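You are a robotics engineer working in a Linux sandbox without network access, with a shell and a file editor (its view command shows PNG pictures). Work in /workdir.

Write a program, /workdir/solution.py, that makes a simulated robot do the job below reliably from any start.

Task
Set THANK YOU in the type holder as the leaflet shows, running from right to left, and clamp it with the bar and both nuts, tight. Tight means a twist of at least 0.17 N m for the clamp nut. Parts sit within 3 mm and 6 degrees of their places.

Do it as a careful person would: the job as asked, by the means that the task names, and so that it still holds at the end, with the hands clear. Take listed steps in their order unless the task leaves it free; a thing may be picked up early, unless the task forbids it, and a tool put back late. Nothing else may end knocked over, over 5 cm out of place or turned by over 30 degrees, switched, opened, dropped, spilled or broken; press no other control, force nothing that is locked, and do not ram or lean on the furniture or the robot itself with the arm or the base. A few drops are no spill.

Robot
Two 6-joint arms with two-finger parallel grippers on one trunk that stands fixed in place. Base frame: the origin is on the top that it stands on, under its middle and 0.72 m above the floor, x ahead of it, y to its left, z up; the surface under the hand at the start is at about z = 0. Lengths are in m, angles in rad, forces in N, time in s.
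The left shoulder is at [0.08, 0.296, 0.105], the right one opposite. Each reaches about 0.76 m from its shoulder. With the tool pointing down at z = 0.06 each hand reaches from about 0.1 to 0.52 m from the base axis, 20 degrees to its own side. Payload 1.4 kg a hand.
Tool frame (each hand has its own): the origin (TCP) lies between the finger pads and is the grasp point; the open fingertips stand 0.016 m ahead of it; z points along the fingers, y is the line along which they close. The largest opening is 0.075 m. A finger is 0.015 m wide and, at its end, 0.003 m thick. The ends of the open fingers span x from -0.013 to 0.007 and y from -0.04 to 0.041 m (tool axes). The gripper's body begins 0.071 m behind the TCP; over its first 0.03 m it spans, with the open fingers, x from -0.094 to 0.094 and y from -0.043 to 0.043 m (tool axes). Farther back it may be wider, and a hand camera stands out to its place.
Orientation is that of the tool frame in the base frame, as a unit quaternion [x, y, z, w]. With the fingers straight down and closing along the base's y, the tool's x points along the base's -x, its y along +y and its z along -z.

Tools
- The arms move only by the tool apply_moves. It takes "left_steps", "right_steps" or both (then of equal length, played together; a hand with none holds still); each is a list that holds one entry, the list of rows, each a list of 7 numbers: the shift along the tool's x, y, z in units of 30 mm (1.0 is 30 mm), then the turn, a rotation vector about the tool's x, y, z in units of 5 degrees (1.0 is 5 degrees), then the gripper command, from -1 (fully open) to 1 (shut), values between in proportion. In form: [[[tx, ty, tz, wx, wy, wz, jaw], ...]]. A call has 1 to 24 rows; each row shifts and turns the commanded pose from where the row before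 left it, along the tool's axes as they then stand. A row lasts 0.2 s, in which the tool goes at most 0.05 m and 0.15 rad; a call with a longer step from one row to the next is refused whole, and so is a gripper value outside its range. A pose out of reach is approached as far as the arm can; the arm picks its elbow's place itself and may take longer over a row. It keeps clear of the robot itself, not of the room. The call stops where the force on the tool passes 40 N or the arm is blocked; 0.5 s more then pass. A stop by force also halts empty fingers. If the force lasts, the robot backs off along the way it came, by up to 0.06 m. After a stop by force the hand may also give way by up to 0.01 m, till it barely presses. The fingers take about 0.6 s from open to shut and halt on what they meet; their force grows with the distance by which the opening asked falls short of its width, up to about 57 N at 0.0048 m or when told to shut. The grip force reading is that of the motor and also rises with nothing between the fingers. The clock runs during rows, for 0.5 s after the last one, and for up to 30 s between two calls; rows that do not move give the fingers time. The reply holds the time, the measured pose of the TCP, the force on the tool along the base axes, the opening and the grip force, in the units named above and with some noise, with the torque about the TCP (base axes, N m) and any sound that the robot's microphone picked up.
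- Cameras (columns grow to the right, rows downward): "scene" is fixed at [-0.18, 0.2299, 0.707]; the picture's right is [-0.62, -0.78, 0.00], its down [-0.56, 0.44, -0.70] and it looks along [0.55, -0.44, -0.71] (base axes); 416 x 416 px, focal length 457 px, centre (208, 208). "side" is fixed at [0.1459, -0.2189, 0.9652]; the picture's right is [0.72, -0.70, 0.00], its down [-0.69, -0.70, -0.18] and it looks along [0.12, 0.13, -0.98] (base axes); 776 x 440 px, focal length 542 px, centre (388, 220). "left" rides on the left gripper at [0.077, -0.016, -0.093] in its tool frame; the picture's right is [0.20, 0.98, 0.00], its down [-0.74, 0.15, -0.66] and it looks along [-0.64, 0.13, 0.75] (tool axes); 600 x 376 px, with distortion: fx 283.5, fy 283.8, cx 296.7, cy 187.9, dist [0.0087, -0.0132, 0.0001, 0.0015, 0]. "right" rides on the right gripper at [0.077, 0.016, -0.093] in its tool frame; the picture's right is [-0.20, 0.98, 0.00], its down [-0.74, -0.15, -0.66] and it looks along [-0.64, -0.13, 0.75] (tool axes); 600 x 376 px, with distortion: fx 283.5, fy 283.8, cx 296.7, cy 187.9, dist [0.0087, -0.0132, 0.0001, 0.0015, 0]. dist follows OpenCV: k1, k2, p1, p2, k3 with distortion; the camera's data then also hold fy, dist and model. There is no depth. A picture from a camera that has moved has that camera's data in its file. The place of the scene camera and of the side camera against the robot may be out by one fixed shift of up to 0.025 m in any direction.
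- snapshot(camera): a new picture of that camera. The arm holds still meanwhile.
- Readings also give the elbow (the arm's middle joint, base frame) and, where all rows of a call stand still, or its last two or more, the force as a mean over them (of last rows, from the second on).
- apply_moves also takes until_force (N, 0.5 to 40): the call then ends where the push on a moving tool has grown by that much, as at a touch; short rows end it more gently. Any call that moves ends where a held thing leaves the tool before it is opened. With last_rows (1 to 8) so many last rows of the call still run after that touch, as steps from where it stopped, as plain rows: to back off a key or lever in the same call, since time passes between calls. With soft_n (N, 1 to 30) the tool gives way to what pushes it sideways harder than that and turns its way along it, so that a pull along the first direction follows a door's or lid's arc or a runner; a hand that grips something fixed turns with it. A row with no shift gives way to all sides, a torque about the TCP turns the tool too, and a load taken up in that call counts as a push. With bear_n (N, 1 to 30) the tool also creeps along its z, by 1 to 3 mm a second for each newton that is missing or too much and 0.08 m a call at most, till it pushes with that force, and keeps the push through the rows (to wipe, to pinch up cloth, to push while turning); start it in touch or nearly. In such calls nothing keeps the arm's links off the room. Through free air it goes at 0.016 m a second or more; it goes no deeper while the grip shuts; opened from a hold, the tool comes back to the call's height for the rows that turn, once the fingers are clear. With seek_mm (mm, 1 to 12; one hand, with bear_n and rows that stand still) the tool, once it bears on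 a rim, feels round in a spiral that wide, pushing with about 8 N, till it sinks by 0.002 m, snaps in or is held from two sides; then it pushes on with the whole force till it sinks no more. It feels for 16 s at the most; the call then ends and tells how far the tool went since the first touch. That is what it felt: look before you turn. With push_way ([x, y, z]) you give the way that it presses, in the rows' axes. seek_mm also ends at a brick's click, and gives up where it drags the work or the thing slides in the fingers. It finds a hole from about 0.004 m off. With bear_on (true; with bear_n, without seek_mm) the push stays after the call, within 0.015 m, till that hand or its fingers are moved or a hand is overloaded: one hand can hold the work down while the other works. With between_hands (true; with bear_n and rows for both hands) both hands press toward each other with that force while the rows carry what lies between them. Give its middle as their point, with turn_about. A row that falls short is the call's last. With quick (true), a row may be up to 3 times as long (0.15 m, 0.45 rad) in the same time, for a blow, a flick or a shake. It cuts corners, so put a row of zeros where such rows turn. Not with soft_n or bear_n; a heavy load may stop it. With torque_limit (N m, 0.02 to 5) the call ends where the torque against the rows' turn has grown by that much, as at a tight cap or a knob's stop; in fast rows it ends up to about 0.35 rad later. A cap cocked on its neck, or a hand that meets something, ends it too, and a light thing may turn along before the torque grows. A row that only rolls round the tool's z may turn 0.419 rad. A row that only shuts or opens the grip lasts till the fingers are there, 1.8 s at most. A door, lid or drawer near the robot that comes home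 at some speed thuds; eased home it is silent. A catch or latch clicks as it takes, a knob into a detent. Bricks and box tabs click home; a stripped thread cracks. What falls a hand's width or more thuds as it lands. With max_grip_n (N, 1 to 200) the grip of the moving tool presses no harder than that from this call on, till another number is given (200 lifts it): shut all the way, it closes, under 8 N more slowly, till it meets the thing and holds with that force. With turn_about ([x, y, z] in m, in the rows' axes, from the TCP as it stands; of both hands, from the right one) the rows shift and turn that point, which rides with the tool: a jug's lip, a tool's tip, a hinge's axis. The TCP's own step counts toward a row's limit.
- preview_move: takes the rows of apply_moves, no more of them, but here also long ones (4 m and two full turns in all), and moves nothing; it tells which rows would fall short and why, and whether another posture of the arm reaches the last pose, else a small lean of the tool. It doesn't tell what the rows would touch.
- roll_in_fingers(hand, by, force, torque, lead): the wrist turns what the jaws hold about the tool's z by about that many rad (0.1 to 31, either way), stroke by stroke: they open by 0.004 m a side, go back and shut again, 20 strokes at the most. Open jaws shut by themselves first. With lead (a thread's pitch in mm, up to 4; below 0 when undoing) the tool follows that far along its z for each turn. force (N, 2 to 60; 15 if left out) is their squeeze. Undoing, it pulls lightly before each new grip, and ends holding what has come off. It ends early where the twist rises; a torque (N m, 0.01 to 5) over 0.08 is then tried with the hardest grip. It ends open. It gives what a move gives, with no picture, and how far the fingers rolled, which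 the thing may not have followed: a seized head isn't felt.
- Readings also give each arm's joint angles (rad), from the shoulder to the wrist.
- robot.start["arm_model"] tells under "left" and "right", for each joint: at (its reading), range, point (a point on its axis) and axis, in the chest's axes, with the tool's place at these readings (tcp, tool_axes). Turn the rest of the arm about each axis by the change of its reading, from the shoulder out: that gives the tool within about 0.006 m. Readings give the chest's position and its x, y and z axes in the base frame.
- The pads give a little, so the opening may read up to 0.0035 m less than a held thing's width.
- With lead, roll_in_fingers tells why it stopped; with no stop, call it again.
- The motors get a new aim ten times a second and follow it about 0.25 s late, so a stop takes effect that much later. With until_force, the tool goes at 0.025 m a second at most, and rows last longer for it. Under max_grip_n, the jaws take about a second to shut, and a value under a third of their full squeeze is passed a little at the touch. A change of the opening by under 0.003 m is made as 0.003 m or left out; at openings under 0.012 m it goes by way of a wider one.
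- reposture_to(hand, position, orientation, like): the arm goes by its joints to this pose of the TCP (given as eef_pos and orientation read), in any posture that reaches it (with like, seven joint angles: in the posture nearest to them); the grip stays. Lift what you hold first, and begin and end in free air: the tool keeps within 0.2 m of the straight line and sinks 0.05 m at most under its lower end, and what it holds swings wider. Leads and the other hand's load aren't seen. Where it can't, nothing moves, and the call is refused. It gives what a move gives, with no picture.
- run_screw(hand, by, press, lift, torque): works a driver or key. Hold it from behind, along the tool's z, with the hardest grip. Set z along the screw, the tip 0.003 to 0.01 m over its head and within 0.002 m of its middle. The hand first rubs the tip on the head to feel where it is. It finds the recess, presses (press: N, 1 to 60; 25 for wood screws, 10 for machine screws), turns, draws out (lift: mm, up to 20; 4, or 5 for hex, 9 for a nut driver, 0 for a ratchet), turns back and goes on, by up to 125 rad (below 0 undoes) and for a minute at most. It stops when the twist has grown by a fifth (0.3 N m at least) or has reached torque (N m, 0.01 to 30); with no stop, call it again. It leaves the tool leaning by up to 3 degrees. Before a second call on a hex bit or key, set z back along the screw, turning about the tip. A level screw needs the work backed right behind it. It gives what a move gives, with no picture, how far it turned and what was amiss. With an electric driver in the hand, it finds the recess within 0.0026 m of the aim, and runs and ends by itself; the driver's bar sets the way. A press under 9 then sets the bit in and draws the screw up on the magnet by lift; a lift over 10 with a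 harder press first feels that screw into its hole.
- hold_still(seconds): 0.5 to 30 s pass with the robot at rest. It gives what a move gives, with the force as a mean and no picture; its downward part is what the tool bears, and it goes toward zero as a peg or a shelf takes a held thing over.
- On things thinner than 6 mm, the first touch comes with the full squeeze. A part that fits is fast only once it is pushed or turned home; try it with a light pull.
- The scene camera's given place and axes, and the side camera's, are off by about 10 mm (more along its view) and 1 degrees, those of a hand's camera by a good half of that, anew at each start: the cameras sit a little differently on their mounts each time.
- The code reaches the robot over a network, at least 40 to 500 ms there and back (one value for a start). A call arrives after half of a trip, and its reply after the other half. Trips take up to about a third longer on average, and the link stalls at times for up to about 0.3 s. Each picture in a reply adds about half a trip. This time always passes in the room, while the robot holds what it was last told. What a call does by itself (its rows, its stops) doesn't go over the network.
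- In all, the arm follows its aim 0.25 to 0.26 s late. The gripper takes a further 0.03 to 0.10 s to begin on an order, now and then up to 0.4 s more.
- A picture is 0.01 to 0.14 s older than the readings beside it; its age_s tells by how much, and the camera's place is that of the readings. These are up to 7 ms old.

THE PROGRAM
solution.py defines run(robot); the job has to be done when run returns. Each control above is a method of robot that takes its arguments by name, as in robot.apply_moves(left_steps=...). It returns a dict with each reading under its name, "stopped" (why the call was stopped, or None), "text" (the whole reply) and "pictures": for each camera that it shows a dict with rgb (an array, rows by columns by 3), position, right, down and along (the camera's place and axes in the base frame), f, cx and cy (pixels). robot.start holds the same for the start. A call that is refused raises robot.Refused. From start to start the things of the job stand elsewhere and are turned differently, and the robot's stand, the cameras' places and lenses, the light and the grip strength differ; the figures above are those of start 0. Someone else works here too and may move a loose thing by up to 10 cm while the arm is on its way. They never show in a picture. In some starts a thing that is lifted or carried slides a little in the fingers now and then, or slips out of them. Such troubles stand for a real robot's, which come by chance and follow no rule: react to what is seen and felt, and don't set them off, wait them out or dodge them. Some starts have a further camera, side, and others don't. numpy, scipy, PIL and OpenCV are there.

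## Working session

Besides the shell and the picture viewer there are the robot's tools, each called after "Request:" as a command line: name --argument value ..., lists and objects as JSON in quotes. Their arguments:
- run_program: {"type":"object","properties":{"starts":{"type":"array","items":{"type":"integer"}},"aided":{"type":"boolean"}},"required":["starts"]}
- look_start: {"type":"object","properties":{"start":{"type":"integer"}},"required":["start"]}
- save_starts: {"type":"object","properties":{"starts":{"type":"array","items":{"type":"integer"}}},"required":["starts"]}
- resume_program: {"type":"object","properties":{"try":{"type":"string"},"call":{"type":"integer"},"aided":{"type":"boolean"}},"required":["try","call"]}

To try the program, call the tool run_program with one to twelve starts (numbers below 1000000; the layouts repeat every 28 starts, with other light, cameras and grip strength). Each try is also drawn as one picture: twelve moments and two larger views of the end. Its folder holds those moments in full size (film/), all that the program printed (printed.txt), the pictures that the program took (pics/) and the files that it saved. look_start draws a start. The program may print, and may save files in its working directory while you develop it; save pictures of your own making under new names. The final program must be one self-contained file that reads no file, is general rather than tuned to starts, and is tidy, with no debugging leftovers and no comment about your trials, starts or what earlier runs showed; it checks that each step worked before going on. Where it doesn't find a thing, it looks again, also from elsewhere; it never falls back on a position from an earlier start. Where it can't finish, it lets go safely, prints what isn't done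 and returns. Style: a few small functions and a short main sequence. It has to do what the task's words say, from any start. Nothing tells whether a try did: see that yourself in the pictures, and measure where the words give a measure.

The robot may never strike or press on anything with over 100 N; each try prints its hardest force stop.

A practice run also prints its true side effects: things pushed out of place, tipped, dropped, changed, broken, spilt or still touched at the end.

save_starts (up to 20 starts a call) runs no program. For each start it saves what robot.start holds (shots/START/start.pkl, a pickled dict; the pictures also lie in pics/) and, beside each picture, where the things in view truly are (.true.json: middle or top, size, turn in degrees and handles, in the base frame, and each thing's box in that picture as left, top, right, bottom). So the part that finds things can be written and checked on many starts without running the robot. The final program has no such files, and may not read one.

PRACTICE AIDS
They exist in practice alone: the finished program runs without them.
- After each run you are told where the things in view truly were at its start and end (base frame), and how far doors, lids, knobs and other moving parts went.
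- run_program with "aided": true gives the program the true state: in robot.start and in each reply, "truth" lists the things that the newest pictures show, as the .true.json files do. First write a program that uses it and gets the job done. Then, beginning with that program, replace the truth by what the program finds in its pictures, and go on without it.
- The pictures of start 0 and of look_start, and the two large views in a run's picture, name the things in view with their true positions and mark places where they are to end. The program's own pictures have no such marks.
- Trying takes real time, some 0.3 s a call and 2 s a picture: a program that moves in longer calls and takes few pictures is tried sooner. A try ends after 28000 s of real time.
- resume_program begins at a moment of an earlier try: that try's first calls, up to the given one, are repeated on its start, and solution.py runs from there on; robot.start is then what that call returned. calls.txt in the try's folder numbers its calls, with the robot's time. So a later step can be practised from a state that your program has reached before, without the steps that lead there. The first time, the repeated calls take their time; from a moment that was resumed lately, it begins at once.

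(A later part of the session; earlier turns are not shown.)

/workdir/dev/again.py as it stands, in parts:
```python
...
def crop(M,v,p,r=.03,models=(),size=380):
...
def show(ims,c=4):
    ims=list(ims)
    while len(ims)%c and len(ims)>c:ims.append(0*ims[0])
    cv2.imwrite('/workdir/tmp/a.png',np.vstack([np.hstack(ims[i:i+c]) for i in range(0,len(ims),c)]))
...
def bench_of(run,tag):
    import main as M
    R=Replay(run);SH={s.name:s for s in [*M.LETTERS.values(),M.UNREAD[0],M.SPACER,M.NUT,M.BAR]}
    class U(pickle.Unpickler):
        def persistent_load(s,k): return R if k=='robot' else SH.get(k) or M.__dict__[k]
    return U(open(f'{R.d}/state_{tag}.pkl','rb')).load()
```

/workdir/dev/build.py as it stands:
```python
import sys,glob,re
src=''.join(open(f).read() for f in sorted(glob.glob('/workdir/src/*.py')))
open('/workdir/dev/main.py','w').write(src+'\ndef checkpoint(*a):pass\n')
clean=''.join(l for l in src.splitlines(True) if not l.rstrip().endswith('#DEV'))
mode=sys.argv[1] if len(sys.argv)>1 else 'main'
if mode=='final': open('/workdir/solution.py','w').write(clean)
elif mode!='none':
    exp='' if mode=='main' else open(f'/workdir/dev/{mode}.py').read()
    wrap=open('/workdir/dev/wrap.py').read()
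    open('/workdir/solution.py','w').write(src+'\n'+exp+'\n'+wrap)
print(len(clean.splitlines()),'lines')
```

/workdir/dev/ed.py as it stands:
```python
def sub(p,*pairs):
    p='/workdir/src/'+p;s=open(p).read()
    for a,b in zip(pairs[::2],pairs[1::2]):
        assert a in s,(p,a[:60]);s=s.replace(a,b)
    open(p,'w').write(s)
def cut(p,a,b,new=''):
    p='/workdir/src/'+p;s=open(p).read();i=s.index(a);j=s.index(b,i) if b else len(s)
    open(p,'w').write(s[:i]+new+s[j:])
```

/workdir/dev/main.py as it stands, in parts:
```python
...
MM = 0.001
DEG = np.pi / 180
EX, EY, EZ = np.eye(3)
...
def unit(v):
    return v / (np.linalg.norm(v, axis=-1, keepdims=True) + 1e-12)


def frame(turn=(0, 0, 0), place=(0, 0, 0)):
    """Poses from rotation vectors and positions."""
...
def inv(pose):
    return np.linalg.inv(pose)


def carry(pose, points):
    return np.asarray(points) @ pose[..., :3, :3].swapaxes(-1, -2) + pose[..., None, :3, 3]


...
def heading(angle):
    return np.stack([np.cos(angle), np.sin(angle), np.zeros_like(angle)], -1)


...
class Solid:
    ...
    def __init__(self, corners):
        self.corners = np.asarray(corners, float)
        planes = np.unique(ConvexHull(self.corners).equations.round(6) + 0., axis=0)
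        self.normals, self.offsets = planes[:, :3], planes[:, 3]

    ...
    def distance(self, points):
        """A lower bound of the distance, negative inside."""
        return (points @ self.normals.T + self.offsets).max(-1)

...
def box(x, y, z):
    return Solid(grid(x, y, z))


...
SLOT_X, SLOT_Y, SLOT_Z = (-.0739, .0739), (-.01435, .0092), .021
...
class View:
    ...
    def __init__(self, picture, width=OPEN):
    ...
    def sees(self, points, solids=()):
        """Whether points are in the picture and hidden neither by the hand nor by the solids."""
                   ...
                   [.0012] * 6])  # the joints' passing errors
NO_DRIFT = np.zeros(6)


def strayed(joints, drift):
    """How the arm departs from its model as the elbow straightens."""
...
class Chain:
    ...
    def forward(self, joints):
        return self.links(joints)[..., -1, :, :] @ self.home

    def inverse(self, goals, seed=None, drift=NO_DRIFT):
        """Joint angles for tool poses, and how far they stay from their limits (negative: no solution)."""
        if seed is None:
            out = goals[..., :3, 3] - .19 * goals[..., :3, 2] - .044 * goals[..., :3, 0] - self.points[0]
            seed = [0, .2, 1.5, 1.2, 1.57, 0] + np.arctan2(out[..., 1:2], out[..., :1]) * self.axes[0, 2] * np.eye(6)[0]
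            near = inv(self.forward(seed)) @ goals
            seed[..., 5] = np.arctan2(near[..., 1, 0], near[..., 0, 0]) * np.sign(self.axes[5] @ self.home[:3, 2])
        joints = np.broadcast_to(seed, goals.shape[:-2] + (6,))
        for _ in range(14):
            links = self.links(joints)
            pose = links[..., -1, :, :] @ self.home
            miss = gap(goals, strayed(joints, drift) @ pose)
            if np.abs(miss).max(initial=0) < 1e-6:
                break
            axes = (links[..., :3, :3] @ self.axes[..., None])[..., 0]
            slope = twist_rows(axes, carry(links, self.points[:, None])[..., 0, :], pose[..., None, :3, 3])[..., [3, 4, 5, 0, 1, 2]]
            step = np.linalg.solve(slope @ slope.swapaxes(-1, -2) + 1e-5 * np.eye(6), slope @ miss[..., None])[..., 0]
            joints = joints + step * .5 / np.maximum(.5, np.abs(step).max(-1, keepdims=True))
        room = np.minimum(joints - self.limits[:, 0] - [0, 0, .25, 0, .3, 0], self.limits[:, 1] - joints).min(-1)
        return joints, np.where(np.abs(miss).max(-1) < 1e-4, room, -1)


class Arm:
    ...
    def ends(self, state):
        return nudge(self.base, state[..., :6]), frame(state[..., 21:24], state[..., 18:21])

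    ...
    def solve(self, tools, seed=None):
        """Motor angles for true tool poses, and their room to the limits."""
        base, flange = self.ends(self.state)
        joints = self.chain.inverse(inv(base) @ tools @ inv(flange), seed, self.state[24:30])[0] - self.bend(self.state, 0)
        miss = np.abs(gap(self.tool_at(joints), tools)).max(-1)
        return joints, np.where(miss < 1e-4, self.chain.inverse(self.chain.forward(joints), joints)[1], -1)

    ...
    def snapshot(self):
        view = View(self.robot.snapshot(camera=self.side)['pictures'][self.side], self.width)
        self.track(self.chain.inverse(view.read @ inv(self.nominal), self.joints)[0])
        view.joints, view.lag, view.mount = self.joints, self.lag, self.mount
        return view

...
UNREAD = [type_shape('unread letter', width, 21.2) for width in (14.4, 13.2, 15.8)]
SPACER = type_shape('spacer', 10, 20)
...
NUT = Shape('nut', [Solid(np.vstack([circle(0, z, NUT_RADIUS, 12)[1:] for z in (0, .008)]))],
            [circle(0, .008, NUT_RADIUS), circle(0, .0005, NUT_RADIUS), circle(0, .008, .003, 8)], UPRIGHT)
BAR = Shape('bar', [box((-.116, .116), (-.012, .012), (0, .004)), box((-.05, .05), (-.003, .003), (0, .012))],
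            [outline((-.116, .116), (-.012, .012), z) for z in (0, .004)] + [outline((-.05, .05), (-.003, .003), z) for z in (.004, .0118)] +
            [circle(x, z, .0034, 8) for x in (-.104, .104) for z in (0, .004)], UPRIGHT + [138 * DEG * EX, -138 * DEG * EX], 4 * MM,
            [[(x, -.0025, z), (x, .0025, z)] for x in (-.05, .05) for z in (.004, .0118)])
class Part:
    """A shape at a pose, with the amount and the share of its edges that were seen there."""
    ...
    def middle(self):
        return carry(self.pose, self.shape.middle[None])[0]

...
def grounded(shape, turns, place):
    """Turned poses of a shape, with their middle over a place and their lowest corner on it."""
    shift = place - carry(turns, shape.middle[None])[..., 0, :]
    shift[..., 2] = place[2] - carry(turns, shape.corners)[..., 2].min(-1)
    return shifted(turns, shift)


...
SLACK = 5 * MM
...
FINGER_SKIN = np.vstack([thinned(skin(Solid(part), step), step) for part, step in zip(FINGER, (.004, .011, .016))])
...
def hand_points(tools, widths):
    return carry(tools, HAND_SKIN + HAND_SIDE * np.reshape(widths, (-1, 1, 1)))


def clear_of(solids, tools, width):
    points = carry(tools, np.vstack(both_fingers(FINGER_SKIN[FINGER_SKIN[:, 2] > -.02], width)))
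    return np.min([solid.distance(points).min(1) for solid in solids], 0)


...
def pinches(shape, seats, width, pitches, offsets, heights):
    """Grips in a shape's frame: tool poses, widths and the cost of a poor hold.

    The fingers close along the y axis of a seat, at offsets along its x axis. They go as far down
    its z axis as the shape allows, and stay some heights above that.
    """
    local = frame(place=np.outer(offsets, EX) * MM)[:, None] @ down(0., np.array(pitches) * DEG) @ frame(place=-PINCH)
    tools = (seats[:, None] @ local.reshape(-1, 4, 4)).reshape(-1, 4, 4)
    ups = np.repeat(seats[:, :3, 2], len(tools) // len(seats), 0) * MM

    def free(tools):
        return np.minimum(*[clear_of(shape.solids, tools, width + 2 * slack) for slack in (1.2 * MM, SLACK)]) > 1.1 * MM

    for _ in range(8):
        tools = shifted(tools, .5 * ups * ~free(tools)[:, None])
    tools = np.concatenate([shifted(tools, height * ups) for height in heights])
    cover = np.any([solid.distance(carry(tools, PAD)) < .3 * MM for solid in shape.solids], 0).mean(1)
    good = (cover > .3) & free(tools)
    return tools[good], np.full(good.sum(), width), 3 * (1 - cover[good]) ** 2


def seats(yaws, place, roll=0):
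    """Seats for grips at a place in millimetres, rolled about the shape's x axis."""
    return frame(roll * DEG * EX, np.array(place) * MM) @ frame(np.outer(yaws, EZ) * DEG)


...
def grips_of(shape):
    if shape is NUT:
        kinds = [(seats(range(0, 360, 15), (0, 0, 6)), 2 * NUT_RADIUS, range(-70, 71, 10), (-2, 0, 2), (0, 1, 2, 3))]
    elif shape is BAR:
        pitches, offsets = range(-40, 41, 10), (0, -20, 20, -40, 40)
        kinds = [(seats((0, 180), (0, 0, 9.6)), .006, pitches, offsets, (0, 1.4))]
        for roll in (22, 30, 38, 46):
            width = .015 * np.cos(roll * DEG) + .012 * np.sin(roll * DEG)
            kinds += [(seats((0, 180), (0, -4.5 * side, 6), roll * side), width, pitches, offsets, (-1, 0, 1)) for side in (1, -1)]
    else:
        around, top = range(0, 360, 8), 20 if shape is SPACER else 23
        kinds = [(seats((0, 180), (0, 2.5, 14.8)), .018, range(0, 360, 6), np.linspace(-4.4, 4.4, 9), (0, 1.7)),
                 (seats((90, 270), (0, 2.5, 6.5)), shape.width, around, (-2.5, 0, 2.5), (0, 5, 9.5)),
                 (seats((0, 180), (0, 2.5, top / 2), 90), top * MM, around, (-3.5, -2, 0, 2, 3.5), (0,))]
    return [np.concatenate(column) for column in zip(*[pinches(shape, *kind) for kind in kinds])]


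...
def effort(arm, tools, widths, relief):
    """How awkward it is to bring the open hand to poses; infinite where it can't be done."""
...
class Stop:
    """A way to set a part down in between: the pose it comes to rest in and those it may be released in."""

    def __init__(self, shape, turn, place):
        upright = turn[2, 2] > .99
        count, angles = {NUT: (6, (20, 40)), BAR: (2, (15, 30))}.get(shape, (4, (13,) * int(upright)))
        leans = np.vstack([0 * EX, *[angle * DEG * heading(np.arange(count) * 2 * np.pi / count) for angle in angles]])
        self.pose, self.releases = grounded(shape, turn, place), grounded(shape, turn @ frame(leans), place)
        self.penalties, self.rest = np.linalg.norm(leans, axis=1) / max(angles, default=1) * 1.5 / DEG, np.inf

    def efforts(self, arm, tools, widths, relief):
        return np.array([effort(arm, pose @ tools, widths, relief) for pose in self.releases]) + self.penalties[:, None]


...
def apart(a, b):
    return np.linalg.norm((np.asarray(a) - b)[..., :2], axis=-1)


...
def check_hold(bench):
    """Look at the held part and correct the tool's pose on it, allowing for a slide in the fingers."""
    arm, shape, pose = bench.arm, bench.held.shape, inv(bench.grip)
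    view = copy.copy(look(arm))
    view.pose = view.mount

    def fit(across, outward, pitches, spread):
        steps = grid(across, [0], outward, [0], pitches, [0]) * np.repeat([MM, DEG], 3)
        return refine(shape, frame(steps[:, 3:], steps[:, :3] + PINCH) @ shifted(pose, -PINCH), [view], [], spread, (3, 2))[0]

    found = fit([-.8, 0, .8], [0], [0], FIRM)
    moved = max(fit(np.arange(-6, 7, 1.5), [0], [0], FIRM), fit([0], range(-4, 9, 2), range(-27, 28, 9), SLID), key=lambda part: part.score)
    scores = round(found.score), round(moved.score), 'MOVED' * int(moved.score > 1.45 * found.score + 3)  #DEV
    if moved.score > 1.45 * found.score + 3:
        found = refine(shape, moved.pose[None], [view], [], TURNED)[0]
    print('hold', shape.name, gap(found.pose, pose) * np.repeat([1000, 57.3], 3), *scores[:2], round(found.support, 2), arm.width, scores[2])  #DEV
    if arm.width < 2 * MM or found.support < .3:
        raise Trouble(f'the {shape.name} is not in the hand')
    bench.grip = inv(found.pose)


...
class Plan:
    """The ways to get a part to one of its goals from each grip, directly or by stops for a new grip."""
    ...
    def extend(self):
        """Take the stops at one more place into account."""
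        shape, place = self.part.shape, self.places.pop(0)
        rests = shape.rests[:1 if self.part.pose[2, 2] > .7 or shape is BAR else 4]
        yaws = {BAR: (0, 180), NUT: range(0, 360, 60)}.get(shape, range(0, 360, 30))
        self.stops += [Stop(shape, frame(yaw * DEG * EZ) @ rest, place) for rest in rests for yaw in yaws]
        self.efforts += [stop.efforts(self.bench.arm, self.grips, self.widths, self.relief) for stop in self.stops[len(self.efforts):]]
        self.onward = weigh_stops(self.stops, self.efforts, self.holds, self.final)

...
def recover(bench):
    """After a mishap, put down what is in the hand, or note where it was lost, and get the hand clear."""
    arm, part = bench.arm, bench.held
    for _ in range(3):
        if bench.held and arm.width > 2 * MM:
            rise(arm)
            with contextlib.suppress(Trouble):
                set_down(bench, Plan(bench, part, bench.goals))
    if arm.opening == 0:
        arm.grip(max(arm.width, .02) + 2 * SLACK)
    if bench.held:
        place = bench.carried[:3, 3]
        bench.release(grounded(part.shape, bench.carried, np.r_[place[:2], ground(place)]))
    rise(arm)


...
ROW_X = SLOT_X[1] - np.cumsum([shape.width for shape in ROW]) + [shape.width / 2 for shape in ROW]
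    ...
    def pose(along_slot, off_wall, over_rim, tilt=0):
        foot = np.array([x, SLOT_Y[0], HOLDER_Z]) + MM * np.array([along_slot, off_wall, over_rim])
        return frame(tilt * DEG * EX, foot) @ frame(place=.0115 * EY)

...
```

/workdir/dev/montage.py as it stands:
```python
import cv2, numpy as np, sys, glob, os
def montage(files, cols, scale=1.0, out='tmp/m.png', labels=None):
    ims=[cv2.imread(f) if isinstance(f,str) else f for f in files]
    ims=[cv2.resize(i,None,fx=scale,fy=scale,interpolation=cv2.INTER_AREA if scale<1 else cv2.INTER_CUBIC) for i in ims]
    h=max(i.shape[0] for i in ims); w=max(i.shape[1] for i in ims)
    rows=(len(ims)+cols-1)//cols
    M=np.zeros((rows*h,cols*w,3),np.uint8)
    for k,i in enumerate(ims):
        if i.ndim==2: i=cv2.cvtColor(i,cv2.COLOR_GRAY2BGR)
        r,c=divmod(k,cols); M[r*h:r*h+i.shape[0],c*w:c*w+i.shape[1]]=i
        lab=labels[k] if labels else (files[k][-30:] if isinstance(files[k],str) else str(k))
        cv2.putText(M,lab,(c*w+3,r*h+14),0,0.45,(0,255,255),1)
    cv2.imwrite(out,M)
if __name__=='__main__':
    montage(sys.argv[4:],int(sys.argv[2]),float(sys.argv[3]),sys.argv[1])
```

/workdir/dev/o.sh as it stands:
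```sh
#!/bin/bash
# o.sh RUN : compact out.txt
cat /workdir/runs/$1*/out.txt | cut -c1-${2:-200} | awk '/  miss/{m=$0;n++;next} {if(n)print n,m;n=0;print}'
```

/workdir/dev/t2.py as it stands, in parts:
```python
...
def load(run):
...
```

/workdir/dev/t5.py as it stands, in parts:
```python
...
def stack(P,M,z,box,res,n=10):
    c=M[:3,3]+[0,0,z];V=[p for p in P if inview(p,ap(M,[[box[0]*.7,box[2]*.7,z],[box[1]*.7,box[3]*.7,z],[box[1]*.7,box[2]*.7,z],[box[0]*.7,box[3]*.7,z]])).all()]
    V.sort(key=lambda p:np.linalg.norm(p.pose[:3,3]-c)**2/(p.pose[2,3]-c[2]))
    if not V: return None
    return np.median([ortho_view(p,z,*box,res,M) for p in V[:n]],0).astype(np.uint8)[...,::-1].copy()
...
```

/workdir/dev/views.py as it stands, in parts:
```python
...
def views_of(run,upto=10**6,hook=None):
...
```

```bash
cd /workdir/dev; cat > z9.py <<'E'
from again import *
from main import *
import time
np.set_printoptions(suppress=True,linewidth=200,precision=2)
goals=frame([[0 * EX, 15 * DEG * EX]], [ROW_X[10], np.mean(SLOT_Y), SLOT_Z])
for run,tag,at in (('034_start83',10,(-.179,-.095,0)),('035_start71',0,(-.105,-.124,0)),('035_start60',0,(-.152,-.2,0)),('034_start72',6,(-.107,-.2,0))):
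    b=bench_of(run,tag);part=min(b.loose,key=lambda p:apart(p.middle,at));arm=b.arm
    print(run,part.middle*1000)
    t=time.time();p=Plan(b,part,goals)
    while p.places:p.extend()
    tools=part.pose@p.grips;tk=effort(arm,tools,p.widths,p.relief)+p.holds;print(time.time()-t)
    foot=carry(arm.ends(arm.state)[0],arm.chain.points)[0]
    for w in set(p.widths):
        s=np.flatnonzero((p.widths==w)&np.isfinite(tk));print(' width',w,len(s),np.isfinite(p.onward[s]).sum())
        r=apart(hand_points(tools[s],p.widths[s]+.01)[:,:2*len(FINGER_SKIN)],foot).min(1)*1000 if len(s) else []
        for k in np.argsort(r)[::-1][:5]:
            i=s[k];print('   ',round(r[k]),tk[i].round(1),p.onward[i].round(1),tools[i,:3,2],arm.solve(tools[i])[0])
E
OMP_NUM_THREADS=1 python3 z9.py; ./o.sh 034_start72 170 | sed -n '/CHECKPOINT 6/,/CHECKPOINT 7/p' | grep -v step
```

```text
034_start83 [-179.38  -94.91    5.15]
17.008983850479126
 width 0.018 36 36
    115 1.3 15.5 [-0.01 -0.01 -1.  ] [ 1.23 -0.31  2.51  0.99  1.55  0.32]
    115 1.3 15.5 [-0.01 -0.01 -1.  ] [ 1.23 -0.31  2.52  0.98  1.55  0.32]
    108 1.5 15.6 [-0.02  0.1  -1.  ] [ 1.27 -0.42  2.57  0.95  1.58  0.36]
    108 1.5 15.6 [-0.02  0.1  -1.  ] [ 1.27 -0.42  2.57  0.94  1.58  0.36]
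    108 1.9 16.5 [-0.02  0.1  -1.  ] [ 1.27 -0.42  2.57  0.94  1.58  0.36]
 width 0.01 0 0
 width 0.02 0 0
035_start71 [-104.37 -124.09   10.11]
11.148151159286499
 width 0.018 0 0
 width 0.01 0 0
 width 0.02 0 0
035_start60 [-151.44 -200.42    9.97]
15.902524948120117
 width 0.018 20 20
    145 1.9 0.6 [ 0.11 -0.05 -0.99] [ 1.74 -0.1   2.32  0.96  1.56 -0.19]
    145 1.9 4.6 [ 0.11 -0.05 -0.99] [ 1.74 -0.1   2.33  0.96  1.56 -0.19]
    144 3.2 0.5 [ 0.01 -0.   -1.  ] [ 1.72 -0.22  2.39  0.91  1.54 -0.21]
    144 3.2 4.5 [ 0.01 -0.   -1.  ] [ 1.72 -0.21  2.4   0.9   1.54 -0.21]
    144 1.1 0.6 [ 0.11 -0.05 -0.99] [ 1.74 -0.11  2.33  0.96  1.56 -0.19]
 width 0.01 138 138
    127 1.0 5.4 [-0.15 -0.38 -0.91] [1.12 0.02 2.36 1.03 1.26 0.71]
    127 0.9 5.4 [-0.15 -0.38 -0.91] [1.12 0.03 2.37 1.01 1.26 0.71]
    127 4.2 6.3 [-0.15 -0.38 -0.91] [1.12 0.04 2.38 0.98 1.26 0.71]
    126 1.0 5.4 [-0.15 -0.38 -0.91] [1.13 0.01 2.36 1.03 1.26 0.72]
    126 0.9 5.4 [-0.15 -0.38 -0.91] [1.13 0.02 2.37 1.   1.26 0.72]
 width 0.02 0 0
034_start72 [-106.82 -200.42   10.22]
15.918098449707031
 width 0.018 90 90
    127 0.7 5.0 [ 0.08 -0.19 -0.98] [ 1.2  -0.06  2.35  1.1   1.56 -0.01]
    127 0.9 5.0 [ 0.08 -0.19 -0.98] [ 1.2  -0.07  2.35  1.1   1.56 -0.01]
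    127 0.9 5.3 [ 0.12 -0.28 -0.95] [ 1.2   0.05  2.29  1.15  1.56 -0.01]
    127 1.1 5.3 [ 0.12 -0.28 -0.95] [ 1.2   0.05  2.28  1.16  1.56 -0.01]
    127 1.3 5.6 [ 0.16 -0.37 -0.92] [ 1.2   0.16  2.22  1.21  1.56 -0.02]
 width 0.01 152 152
    102 3.7 7.3 [ 0.59  0.26 -0.77] [ 2.05  0.13  2.45  1.14  2.   -0.6 ]
    101 3.7 7.3 [ 0.59  0.26 -0.77] [ 2.05  0.12  2.46  1.13  2.   -0.61]
    100 4.2 7.3 [-0.59 -0.25 -0.77] [0.34 0.16 2.45 1.14 1.13 0.57]
    100 3.7 7.3 [ 0.59  0.26 -0.77] [ 2.04  0.11  2.47  1.13  2.01 -0.62]
    99 4.7 6.8 [ 0.48  0.21 -0.85] [ 2.    0.    2.51  1.06  1.94 -0.7 ]
 width 0.02 0 0
[325] CHECKPOINT 6 call 325 t 578.8
[336] examine True spacer spacer [-107.22 -200.07    9.94] 0 55 0.74 2
[336] plan spacer 12 4.7 [0.01 3.34] tool z [-0. -0. -1.] [-0.   0.  23.5]
[473] seat_type: right hand out of reach, approached as far as the arm can
[485] examine True spacer spacer [259.64  79.27  18.24] 1 71 0.68 3
[485] plan spacer 12 5.4 [0.41 3.75] tool z [ 0.21 -0.04 -0.98] [ 3.59  2.5  27.04]
[489] sight spacer [ 0.1  -0.15  0.07  0.12  0.42  0.  ] 26 0.73 0.7
2 [491]   miss [-0.22  0.39 -1.01 -0.   -0.22  0.31]
[492] sight spacer [0.11 0.1  0.03 0.25 0.31 0.21] 29 0.77 0.7
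7 [499]   miss [ 0.39 -0.2   1.37  0.17  0.2  -0.2 ]
[503] hold spacer [ 0.07  0.25 -0.01 -0.17 -0.31  0.14] 13 14 0.73 0.0171 
[505] set_down 0 [170.   0.   8.] [0. 0. 1.] [ 0.18 -0.1  -0.98]
[506] hold spacer [-0.15  0.17 -0.01 -0.11 -0.17  0.11] 16 17 0.82 0.0171 
1 [507]   miss [-0.38  0.41 -2.35 -0.25  0.32 -0.01]
[522] examine True spacer spacer [169.97  -0.15  17.97] 0 91 0.78 3
[522] plan spacer 0 0.7 [0.2  3.53] tool z [-0.01  0.   -1.  ] [-3.3  2.5 28.5]
[525] sight spacer [ 0.23  0.07 -0.09 -0.32 -0.48  0.15] 27 0.69 0.64
1 [526]   miss [ 0.63 -1.71 -1.74 -0.15 -0.07 -0.24]
[527] sight spacer [ 0.13 -0.11 -0.2  -0.37 -0.34 -0.05] 25 0.65 0.62
3 [530]   miss [-0.17  0.05  0.13 -0.14 -0.29  0.58]
[534] hold spacer [-0.2   0.14  0.02  0.02 -0.45  0.34] 27 28 0.76 0.0168 
[538] hold spacer [ 0.09  0.08  0.01  0.18 -0.4   0.23] 20 21 0.66 0.0168 
5 [543]   miss [ 0.31  0.62  0.41  0.34 -0.25 -0.14]
[544] hold spacer [-0.21 -0.12  0.01  0.25 -0.5  -0.01] 23 24 0.7 0.0168 
[555] sight spacer [ 0.3  -0.28 -0.03  0.17  0.02 -0.55] 12 0.7 0.59
[555] CHECKPOINT 7 call 555 t 774.7
```

```bash
cd /workdir/dev; cat > z10.py <<'E'
from again import *
from main import *
from scipy.optimize import minimize
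np.set_printoptions(suppress=True,linewidth=200,precision=1)
for mode in ('nom','true'):
    D=[d for d in pickle.load(open('../tmp/keep.pkl','rb')) if d[1]==mode]
    q,T,ok,L=(np.concatenate([d[k] for d in D]) for k in (2,3,4,5))
    J=np.concatenate([carry(d[5],d[6][:,None])[...,0,:] for d in D])*1000
    far=np.linalg.norm(T[:,:2,3],axis=1)>.17;q,T,ok,J=q[far],T[far],ok[far],J[far]
    def seg(P,a,b):
        a=a[:,None];b=b[:,None];t=np.clip(((P-a)*(b-a)).sum(-1,keepdims=True)/((b-a)**2).sum(-1,keepdims=True),0,1)
        return np.linalg.norm(P-a-t*(b-a),axis=-1)
    plate=box((24,96),(-400,-200),(-100,0))
    def model(p):
        S=np.array([p[0:4],p[4:8],p[4:8]*[1,-1,1,1],p[8:12],p[8:12]*[1,-1,1,1],[0,16,12,p[12]],[0,-16,12,p[12]],[-44,0,p[13],p[14]],p[18:22]])
        P=carry(T,S[:,:3]/1000)*1000
        d=np.stack([seg(P,J[:,0]*[1,1,0],J[:,0])-p[15],seg(P,J[:,1],J[:,2])-40,np.linalg.norm(P-J[:,1,None],axis=-1)-p[16],plate.distance(P)-p[17]])-S[:,3]
        return d
    def loss(p):
        d=-2*np.log(np.exp(-model(p)/2).sum((0,2)))
        pr=.01+.98/(1+np.exp(-d/3))
        return -np.log(np.where(ok,pr,1-pr)).sum()+(((p-p0)/15)**2).sum()
    p0=np.array([85,16,-105,20, 0,30,-70,15, -80,30,-70,15, 8, -130,45, 45,45,8, 50,16,-115,20.])
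    r=minimize(loss,p0,method='BFGS',options=dict(maxiter=150));p=r.x
    d=model(p);dd=d.min((0,2))
    print(mode,r.fun,p,((dd>1)!=ok).sum(),len(ok))
    print(' '.join(f'{a}:{ok[(dd>=a)&(dd<a+3)].sum()}/{((dd>=a)&(dd<a+3)).sum()}' for a in range(-15,30,3)))
    import collections
    print(collections.Counter(np.unravel_index(d[:,i].argmin(),d[:,i].shape)[0]*10+np.unravel_index(d[:,i].argmin(),d[:,i].shape)[1] for i in np.flatnonzero(dd<0)))
E
OMP_NUM_THREADS=1 timeout 550 python3 z10.py
```

```text
nom 130.6997955464415 [  80.    21.3 -106.    17.4  -12.5   27.1  -55.    27.2  -76.9   29.1  -66.5   18.8    5.9 -136.2   34.    59.1   43.8   17.3   60.7   15.1 -123.2   20. ] 46 672
-15:0/33 -12:4/28 -9:0/34 -6:1/26 -3:11/25 0:21/29 3:23/31 6:25/28 9:31/33 12:24/26 15:15/15 18:30/30 21:24/24 24:22/22 27:21/24
Counter({np.int64(10): 81, np.int64(22): 66, np.int64(18): 23, np.int64(20): 21, np.int64(24): 15, np.int64(28): 13, np.int64(35): 11, np.int64(27): 10, np.int64(36): 9, np.int64(2): 9, np.int64(6): 5, np.int64(0): 3, np.int64(4): 3, np.int64(21): 2, np.int64(1): 2, np.int64(8): 1})
true 146.8762619460817 [  78.4   22.5 -105.7   16.1  -13.6   25.6  -54.2   25.7  -70.8   29.2  -64.6   19.8    1.2 -136.6   32.1   58.3   40.5   23.1   60.4   13.8 -121.4   17.9] 52 679
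-15:1/28 -12:0/30 -9:2/31 -6:6/27 -3:11/29 0:19/31 3:25/35 6:37/42 9:19/20 12:28/30 15:33/33 18:14/15 21:21/21 24:33/33 27:23/24
Counter({np.int64(10): 90, np.int64(22): 55, np.int64(18): 30, np.int64(35): 15, np.int64(24): 12, np.int64(27): 11, np.int64(2): 10, np.int64(20): 10, np.int64(0): 7, np.int64(4): 7, np.int64(28): 6, np.int64(36): 5, np.int64(14): 5, np.int64(6): 3, np.int64(12): 2, np.int64(21): 2, np.int64(1): 2})
```

```bash
cd /workdir/dev; grep bars ../runs/035_start60/out.txt; cat > z11.py <<'E'
from views import *
np.set_printoptions(suppress=True,linewidth=200,precision=2)
arm,V=views_of('035_start60',68)
b=bench_of('035_start60',0);bar=[p for p in b.loose if p.shape is M.BAR][0];print(bar.pose,bar.score,bar.support)
vs=sorted([v for v in V.values() if v.sees(bar.middle[None]).all()],key=lambda v:np.linalg.norm(v.eye-bar.middle))[:4]
show([crop(M,v,bar.middle,.1,m,450) for m in ([],[bar]) for v in vs],len(vs))
E
OMP_NUM_THREADS=1 timeout 550 python3 z11.py
```

```text
[68] bars [(array([ 12.14, 198.98,   6.7 ]), 387), (array([-107.27,  203.72,    8.71]), 1), (array([-2.55, 42.22, 17.23]), 121)]
[[-1.    0.03 -0.03  0.01]
 [ 0.04  0.73 -0.68  0.2 ]
 [-0.   -0.68 -0.73  0.01]
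 [ 0.    0.    0.    1.  ]] 386.6934508267678 0.7735003162102987
```

View /workdir/tmp/a.png

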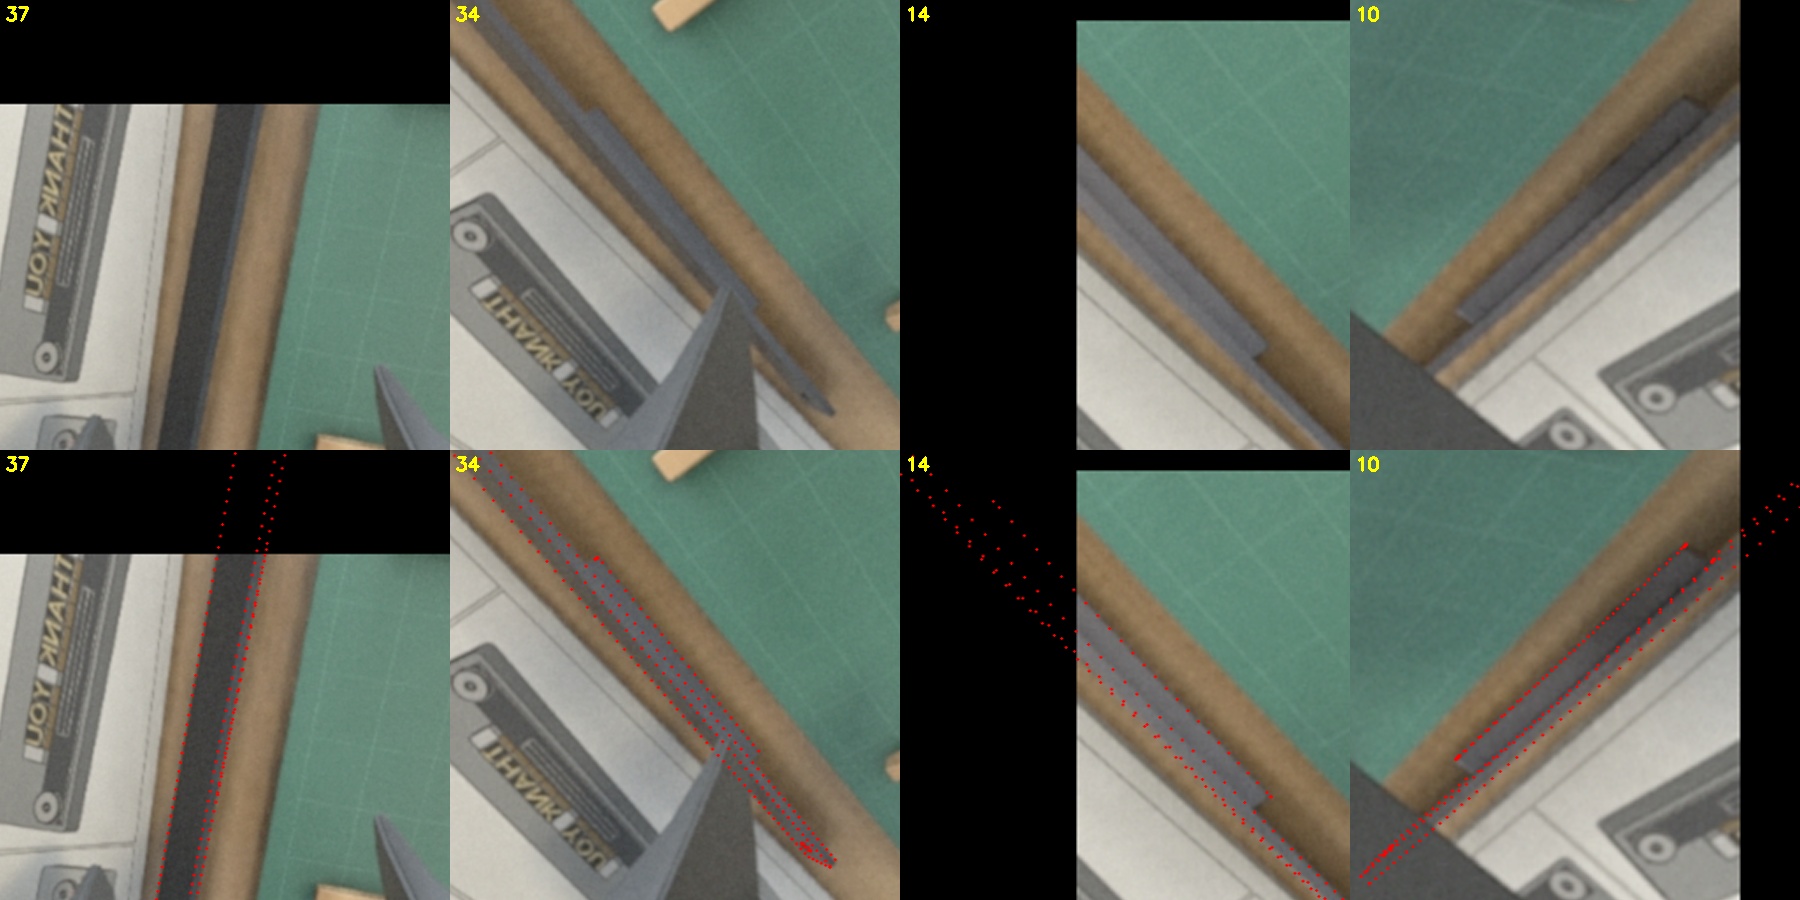

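```bash
cd /workdir; grep -h "hold " runs/03[34]*/out.txt | sed 's/MOVED//' | awk '{k=$3; if(length(k)==1)k="L"; printf "%s %.1f\n", k, $NF*1000}' | awk '{printf "%s %.1f\n",$1,int($2*2+.5)/2}' | sort | uniq -c | tr '\n' ';'; cd dev; python3 - <<'E'
from ed import *
sub('c_arm.py','''    def inverse(self, goals, seed=None, drift=NO_DRIFT):
        """Joint angles for tool poses, and how far they stay from their limits (negative: no solution)."""
''','''    def room(self, joints):
        """How far the joints stay from their limits, and the hand from the upper arm, a centimetre counting as 0.1 rad."""
        links = self.links(joints)
        points = carry(inv(links[..., 1, :, :]) @ links[..., -1, :, :] @ self.home, KNUCKLES[:, :3]) - self.points[1]
        bone = unit(self.points[2] - self.points[1])
        clearance = np.linalg.norm(points - np.maximum(0, points @ bone)[..., None] * bone, axis=-1) - KNUCKLES[:, 3]
        return np.concatenate([joints - self.limits[:, 0] - [0, 0, .25, 0, .3, 0], self.limits[:, 1] - joints, 10 * clearance], -1).min(-1)

    def inverse(self, goals, seed=None, drift=NO_DRIFT):
        """The joint angles that come nearest to tool poses."""
''','''        room = np.minimum(joints - self.limits[:, 0] - [0, 0, .25, 0, .3, 0], self.limits[:, 1] - joints).min(-1)
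        return joints, np.where(np.abs(miss).max(-1) < 1e-4, room, -1)
''','''        return joints
''','''NO_DRIFT = np.zeros(6)
''','''NO_DRIFT = np.zeros(6)
KNUCKLES = MM * np.array([(80, 21, -106, 56), (61, 15, -123, 59), (-12, 27, -55, 70), (-12, -27, -55, 70),
                          (-77, 29, -66, 62), (-77, -29, -66, 62)])  # points of the hand and the room that they need
''',"self.state[24:30])[0] - self.bend","self.state[24:30]) - self.bend",
"self.chain.inverse(self.chain.forward(joints), joints)[1]","self.chain.room(joints)",
"and their room to the limits.","and their room to the limits (negative: no solution).",
"inv(self.nominal), self.joints)[0])","inv(self.nominal), self.joints))")
sub('f_grips.py','''    return tools[good], np.full(good.sum(), width), 3 * (1 - cover[good]) ** 2
''','''    snag = (shape is not BAR) & (clear_of(shape.solids, tools, width + SLACK) < 2.2 * MM)
    return tools[good], np.full(good.sum(), width), (3 * (1 - cover) ** 2 + 1.5 * snag)[good]
''','''        for roll in (22, 30, 38, 46):
''','''        kinds += [(seats((0, 180), (0, -9 * side, 2), 90 * side), .004, pitches, offsets, (0, 1.4)) for side in (1, -1)]
        for roll in (22, 30, 38, 46):
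''')
cut('f_grips.py','''    def __init__(self, shape, turn, place):''','''    def efforts(''','''    def __init__(self, shape, rest, yaw, place):
        size = np.ptp(carry(rest, shape.corners), axis=0)
        safe = np.minimum(np.arctan(size[[1, 0, 1, 0], None] / size[2]) / DEG - 15, 33)
        count, angles = {NUT: (6, (20, 40)), BAR: (2, (15, 30, 42, 54))}.get(shape, (4, [safe]))
        leans = np.vstack([0 * EX, *[angle * DEG * heading(np.arange(count) * 2 * np.pi / count) for angle in angles]])
        self.releases = grounded(shape, frame(yaw * EZ) @ frame(leans) @ rest, place)
        self.pose, self.penalties, self.rest = self.releases[0], 2.3 * np.linalg.norm(leans, axis=1) ** .5, np.inf

''')
sub('h_hands.py','''        rests = shape.rests[:1 if self.part.pose[2, 2] > .7 or shape is BAR else 4]
''','''        upward = self.part.pose[2, 2]
        rests = shape.rests[:1 if upward > .7 or shape is BAR else 4 if upward > -.3 else 6]
''',"Stop(shape, frame(yaw * DEG * EZ) @ rest, place)","Stop(shape, rest, yaw * DEG, place)",
"arm.width < 2 * MM or","arm.width < 0 or","arm.width > 2 * MM","arm.width > 0")
E
grep -n "inverse(" ../src/*; python3 build.py none
cat > z12.py <<'E'
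from again import *
from main import *
import time
np.set_printoptions(suppress=True,linewidth=200,precision=2)
goals=frame([[0 * EX, 15 * DEG * EX]], [ROW_X[8], np.mean(SLOT_Y), SLOT_Z])
b=bench_of('034_start87',8);arm=b.arm
shape=dict(o=UNREAD[2],s=SPACER)[sys.argv[1]]
part=Part(shape,grounded(shape,shape.rests[5],np.array([.166,-.007,.008])));b.loose.append(part)
t=time.time();p=Plan(b,part,goals)
while p.places:
    p.extend();print(round(time.time()-t),np.array([s.rest for s in p.stops]).reshape(-1,6,12).min(2))
for place in ([.166,-.007,.008],[-.1,.08,.008],[.25,.14,.008],[0,-.12,0]):
  for rest in shape.rests:
    print(place,np.array([(effort(arm,grounded(shape,frame(y*DEG*EZ)@rest,np.array(place))@p.grips,p.widths,p.relief)+p.holds+p.onward).min() for y in range(5,360,20)]).round())
E
(OMP_NUM_THREADS=1 timeout 550 python3 z12.py o > ../tmp/o1 &  OMP_NUM_THREADS=1 timeout 550 python3 z12.py s > ../tmp/o2; wait); cat ../tmp/o1 ../tmp/o2
```

```text
      2 L 12.0;      2 L 12.5;      2 L 14.5;    386 L 17.0;      7 L 17.5;     22 bar 5.5;      6 nut 22.0;     27 nut 22.5;     13 nut 23.0;     74 spacer 16.5;     88 spacer 17.0;      1 spacer 18.0;      2 spacer 19.0;     10 spacer 9.0;      4 unread 13.0;      2 unread 15.5;      1 unread 17.0;      1 unread 17.5;      2 unread 21.5;      2 unread 22.0;      2 unread 22.5;../src/c_arm.py:52:    def inverse(self, goals, seed=None, drift=NO_DRIFT):
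../src/c_arm.py:110:        joints = self.chain.inverse(inv(base) @ tools @ inv(flange), seed, self.state[24:30]) - self.bend(self.state, 0)
../src/c_arm.py:228:        self.track(self.chain.inverse(view.read @ inv(self.nominal), self.joints))
1835 lines
17 [[ 4.47 13.54 13.54 12.79 21.36 14.96]]
32 [[ 4.47 13.54 13.54 12.79 21.36 14.96]
 [ 4.47 13.68 13.68 12.81 21.41 14.96]]
50 [[ 4.47 13.54 13.54 12.79 21.36 14.96]
 [ 4.47 13.68 13.68 12.81 21.41 14.96]
 [ 5.24 13.68 13.68 12.79 21.36 14.96]]
[0.166, -0.007, 0.008] [1. 1. 1. 1. 1. 1. 0. 0. 0. 0. 0. 0. 0. 0. 0. 0. 0. 0.]
[0.166, -0.007, 0.008] [14. 14. 14. 14. 14. 14. 14. 10. 10. 10. 10. 10. 10. 10. 10. 10. 10. 11.]
[0.166, -0.007, 0.008] [10. 10. 10. 10. 10. 10. 10. 10. 11. 14. 14. 14. 14. 14. 14. 12. 10. 10.]
[0.166, -0.007, 0.008] [11. 10.  9.  9.  9.  9.  9.  9.  9.  9.  9.  9.  9. 10. 11. 12. 13. 12.]
[0.166, -0.007, 0.008] [17. 17. 17. 18. 18. 18. 18. 18. 18. 18. 18. 18. 17. 18. 18. 17. 17. 17.]
[0.166, -0.007, 0.008] [11. 11. 11. 12. 15. 15. 15. 15. 15. 15. 15. 15. 11. 15. 15. 11. 11. 11.]
[-0.1, 0.08, 0.008] [ 1.  5. inf  8.  5.  6. inf  2.  1.  0.  1.  9.  6.  4.  4.  6.  7.  4.]
[-0.1, 0.08, 0.008] [10. 15. 17. 20. 14. 15. inf inf 18. inf inf 20. 16. 14. 14. 11. 10. 11.]
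[-0.1, 0.08, 0.008] [13. inf inf 17. 14. 15. 12. 10. 10. 10. 13. 15. 16. 14. 14. 17. inf inf]
[-0.1, 0.08, 0.008] [13. 14. 19. 15. 11. 12. 15. 17. 13. 13. 14. 11.  9.  9. 10. 12. 18. 13.]
[-0.1, 0.08, 0.008] [inf inf inf 19. 17. 20. inf inf inf inf inf 20. 19. 18. 18. 20. inf inf]
[-0.1, 0.08, 0.008] [22. 22. 18. 16. 15. 15. 16. inf inf inf inf 23. 18. 15. 15. 18. inf 22.]
[0.25, 0.14, 0.008] [5. 3. 3. 3. 3. 4. 5. 6. 6. 5. 4. 3. 3. 4. 4. 6. 6. 6.]
[0.25, 0.14, 0.008] [16. 17. 17. 17. 16. 16. 15. 15. 15. 10. 10. 10. 10. 10. 10. 10. 16. 16.]
[0.25, 0.14, 0.008] [10. 10. 10. 10. 10. 10. 10. 15. 15. 16. 17. 17. 17. 16. 16. 16. 16. 16.]
[0.25, 0.14, 0.008] [16. 16. 16. 16.  9.  9.  9.  9.  9.  9.  9. 16. 16. 15. 16. 14. 14. 14.]
[0.25, 0.14, 0.008] [17. 17. inf inf 18. 18. 18. 18. 18. 18. 19. inf inf 17. 17. 17. 17. 17.]
[0.25, 0.14, 0.008] [11. 11. inf inf 17. 18. 17. 17. 17. 18. 18. inf inf 11. 11. 11. 11. 11.]
[0, -0.12, 0] [0. 1. 1. 1. 1. 1. 1. 0. 0. 0. 0. 0. 0. 0. 0. 0. 0. 0.]
[0, -0.12, 0] [10. 10. 14. 14. 14. 14. 12. 10. 10. 10. 10. 10. 14. 14. 11. 10. 10. 10.]
[0, -0.12, 0] [10. 10. 10. 14. 14. 12. 10. 10. 10. 10. 10. 13. 14. 14. 14. 14. 10. 10.]
[0, -0.12, 0] [10. 10.  9.  9.  9.  9.  9.  9. 12. 13.  9.  9.  9.  9.  9.  9. 10. 10.]
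[0, -0.12, 0] [18. 17. 17. 17. 17. 17. 18. 18. 18. 18. 18. 18. 18. 17. 17. 17. 17. 18.]
[0, -0.12, 0] [15. 11. 11. 11. 11. 15. 15. 15. 15. 15. 15. 15. 15. 12. 11. 11. 11. 15.]
19 [[ 4.66 16.66 16.53 12.94 21.61 15.1 ]]
34 [[ 4.66 16.53 16.53 12.94 21.61 15.1 ]
 [ 4.66 16.77 16.77 13.01 21.67 15.1 ]]
52 [[ 4.66 16.53 16.53 12.94 21.61 15.1 ]
 [ 4.66 16.77 16.77 13.01 21.67 15.1 ]
 [ 5.73 16.87 16.92 12.94 21.61 15.1 ]]
[0.166, -0.007, 0.008] [5. 5. 5. 5. 5. 5. 1. 1. 1. 1. 1. 1. 1. 1. 1. 1. 1. 1.]
[0.166, -0.007, 0.008] [17. 17. 17. 17. 17. 17. 17. 15. 15. 16. 15. 13. 13. 13. 13. 13. 13. 17.]
[0.166, -0.007, 0.008] [15. 15. 13. 13. 13. 13. 13. 13. 17. 17. 17. 17. 17. 17. 17. 17. 15. 15.]
[0.166, -0.007, 0.008] [11. 10.  9.  9.  9.  9.  9.  9.  9.  9.  9.  9.  9. 10. 11. 12. 13. 12.]
[0.166, -0.007, 0.008] [18. 18. 18. 18. 18. 18. 18. 18. 18. 18. 18. 18. 18. 18. 18. 18. 18. 18.]
[0.166, -0.007, 0.008] [11. 11. 11. 12. 15. 15. 15. 15. 15. 15. 15. 15. 11. 15. 15. 11. 11. 11.]
[-0.1, 0.08, 0.008] [ 2.  6. inf  9.  5.  6. inf  7.  1.  1.  1.  8.  6.  5.  5.  6.  8.  5.]
[-0.1, 0.08, 0.008] [15. 19. 22. inf 18. 20. inf inf inf inf inf inf 21. 17. 18. 16. 20. 18.]
[-0.1, 0.08, 0.008] [17. inf inf inf 18. 20. 25. 20. 17. 13. 18. 19. 21. 17. 18. inf inf inf]
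[-0.1, 0.08, 0.008] [13. 14. 19. 15. 11. 13. 15. 19. 13. 13. 12. 10.  9.  9.  9. 12. 16. 13.]
[-0.1, 0.08, 0.008] [inf inf inf 19. 18. 20. inf inf inf inf 21. 20. 19. 18. 18. 20. inf inf]
[-0.1, 0.08, 0.008] [21. 13. 18. 17. 15. 15. 16. 19. inf inf inf 21. 18. 15. 16. 17. inf 21.]
[0.25, 0.14, 0.008] [7. 7. 7. 7. 7. 8. 7. 7. 7. 7. 7. 7. 7. 7. 8. 7. 7. 7.]
[0.25, 0.14, 0.008] [21. 20. 21. 21. 19. 22. 21. 21. 21. 15. 15. 13. 13. 13. 13. 13. 21. 21.]
[0.25, 0.14, 0.008] [15. 15. 13. 13. 13. 13. 13. 21. 21. 22. 20. 21. 21. 19. 21. 21. 21. 21.]
[0.25, 0.14, 0.008] [16. 16. 16. 16.  9.  9.  9.  9.  9.  9.  9. 16. 16. 15. 16. 15. 15. 15.]
[0.25, 0.14, 0.008] [18. 18. inf inf 18. 18. 18. 18. 18. 18. 19. inf inf 18. 18. 18. 18. 18.]
[0.25, 0.14, 0.008] [11. 11. inf inf 17. 18. 17. 17. 17. 18. 18. inf inf 11. 11. 11. 11. 11.]
[0, -0.12, 0] [1. 2. 5. 5. 5. 5. 3. 1. 1. 1. 1. 1. 1. 1. 1. 1. 1. 1.]
[0, -0.12, 0] [14. 17. 17. 17. 17. 17. 17. 17. 17. 13. 13. 13. 17. 17. 15. 13. 13. 13.]
[0, -0.12, 0] [13. 13. 13. 17. 17. 17. 13. 13. 13. 13. 17. 17. 17. 17. 17. 17. 17. 17.]
[0, -0.12, 0] [10. 10.  9.  9.  9.  9.  9.  9. 13. 13.  9.  9.  9.  9.  9.  9. 10. 10.]
[0, -0.12, 0] [18. 18. 18. 18. 18. 18. 18. 18. 18. 19. 18. 18. 18. 18. 18. 18. 18. 18.]
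[0, -0.12, 0] [15. 11. 11. 11. 11. 15. 15. 15. 15. 15. 15. 15. 15. 12. 11. 11. 11. 15.]
```

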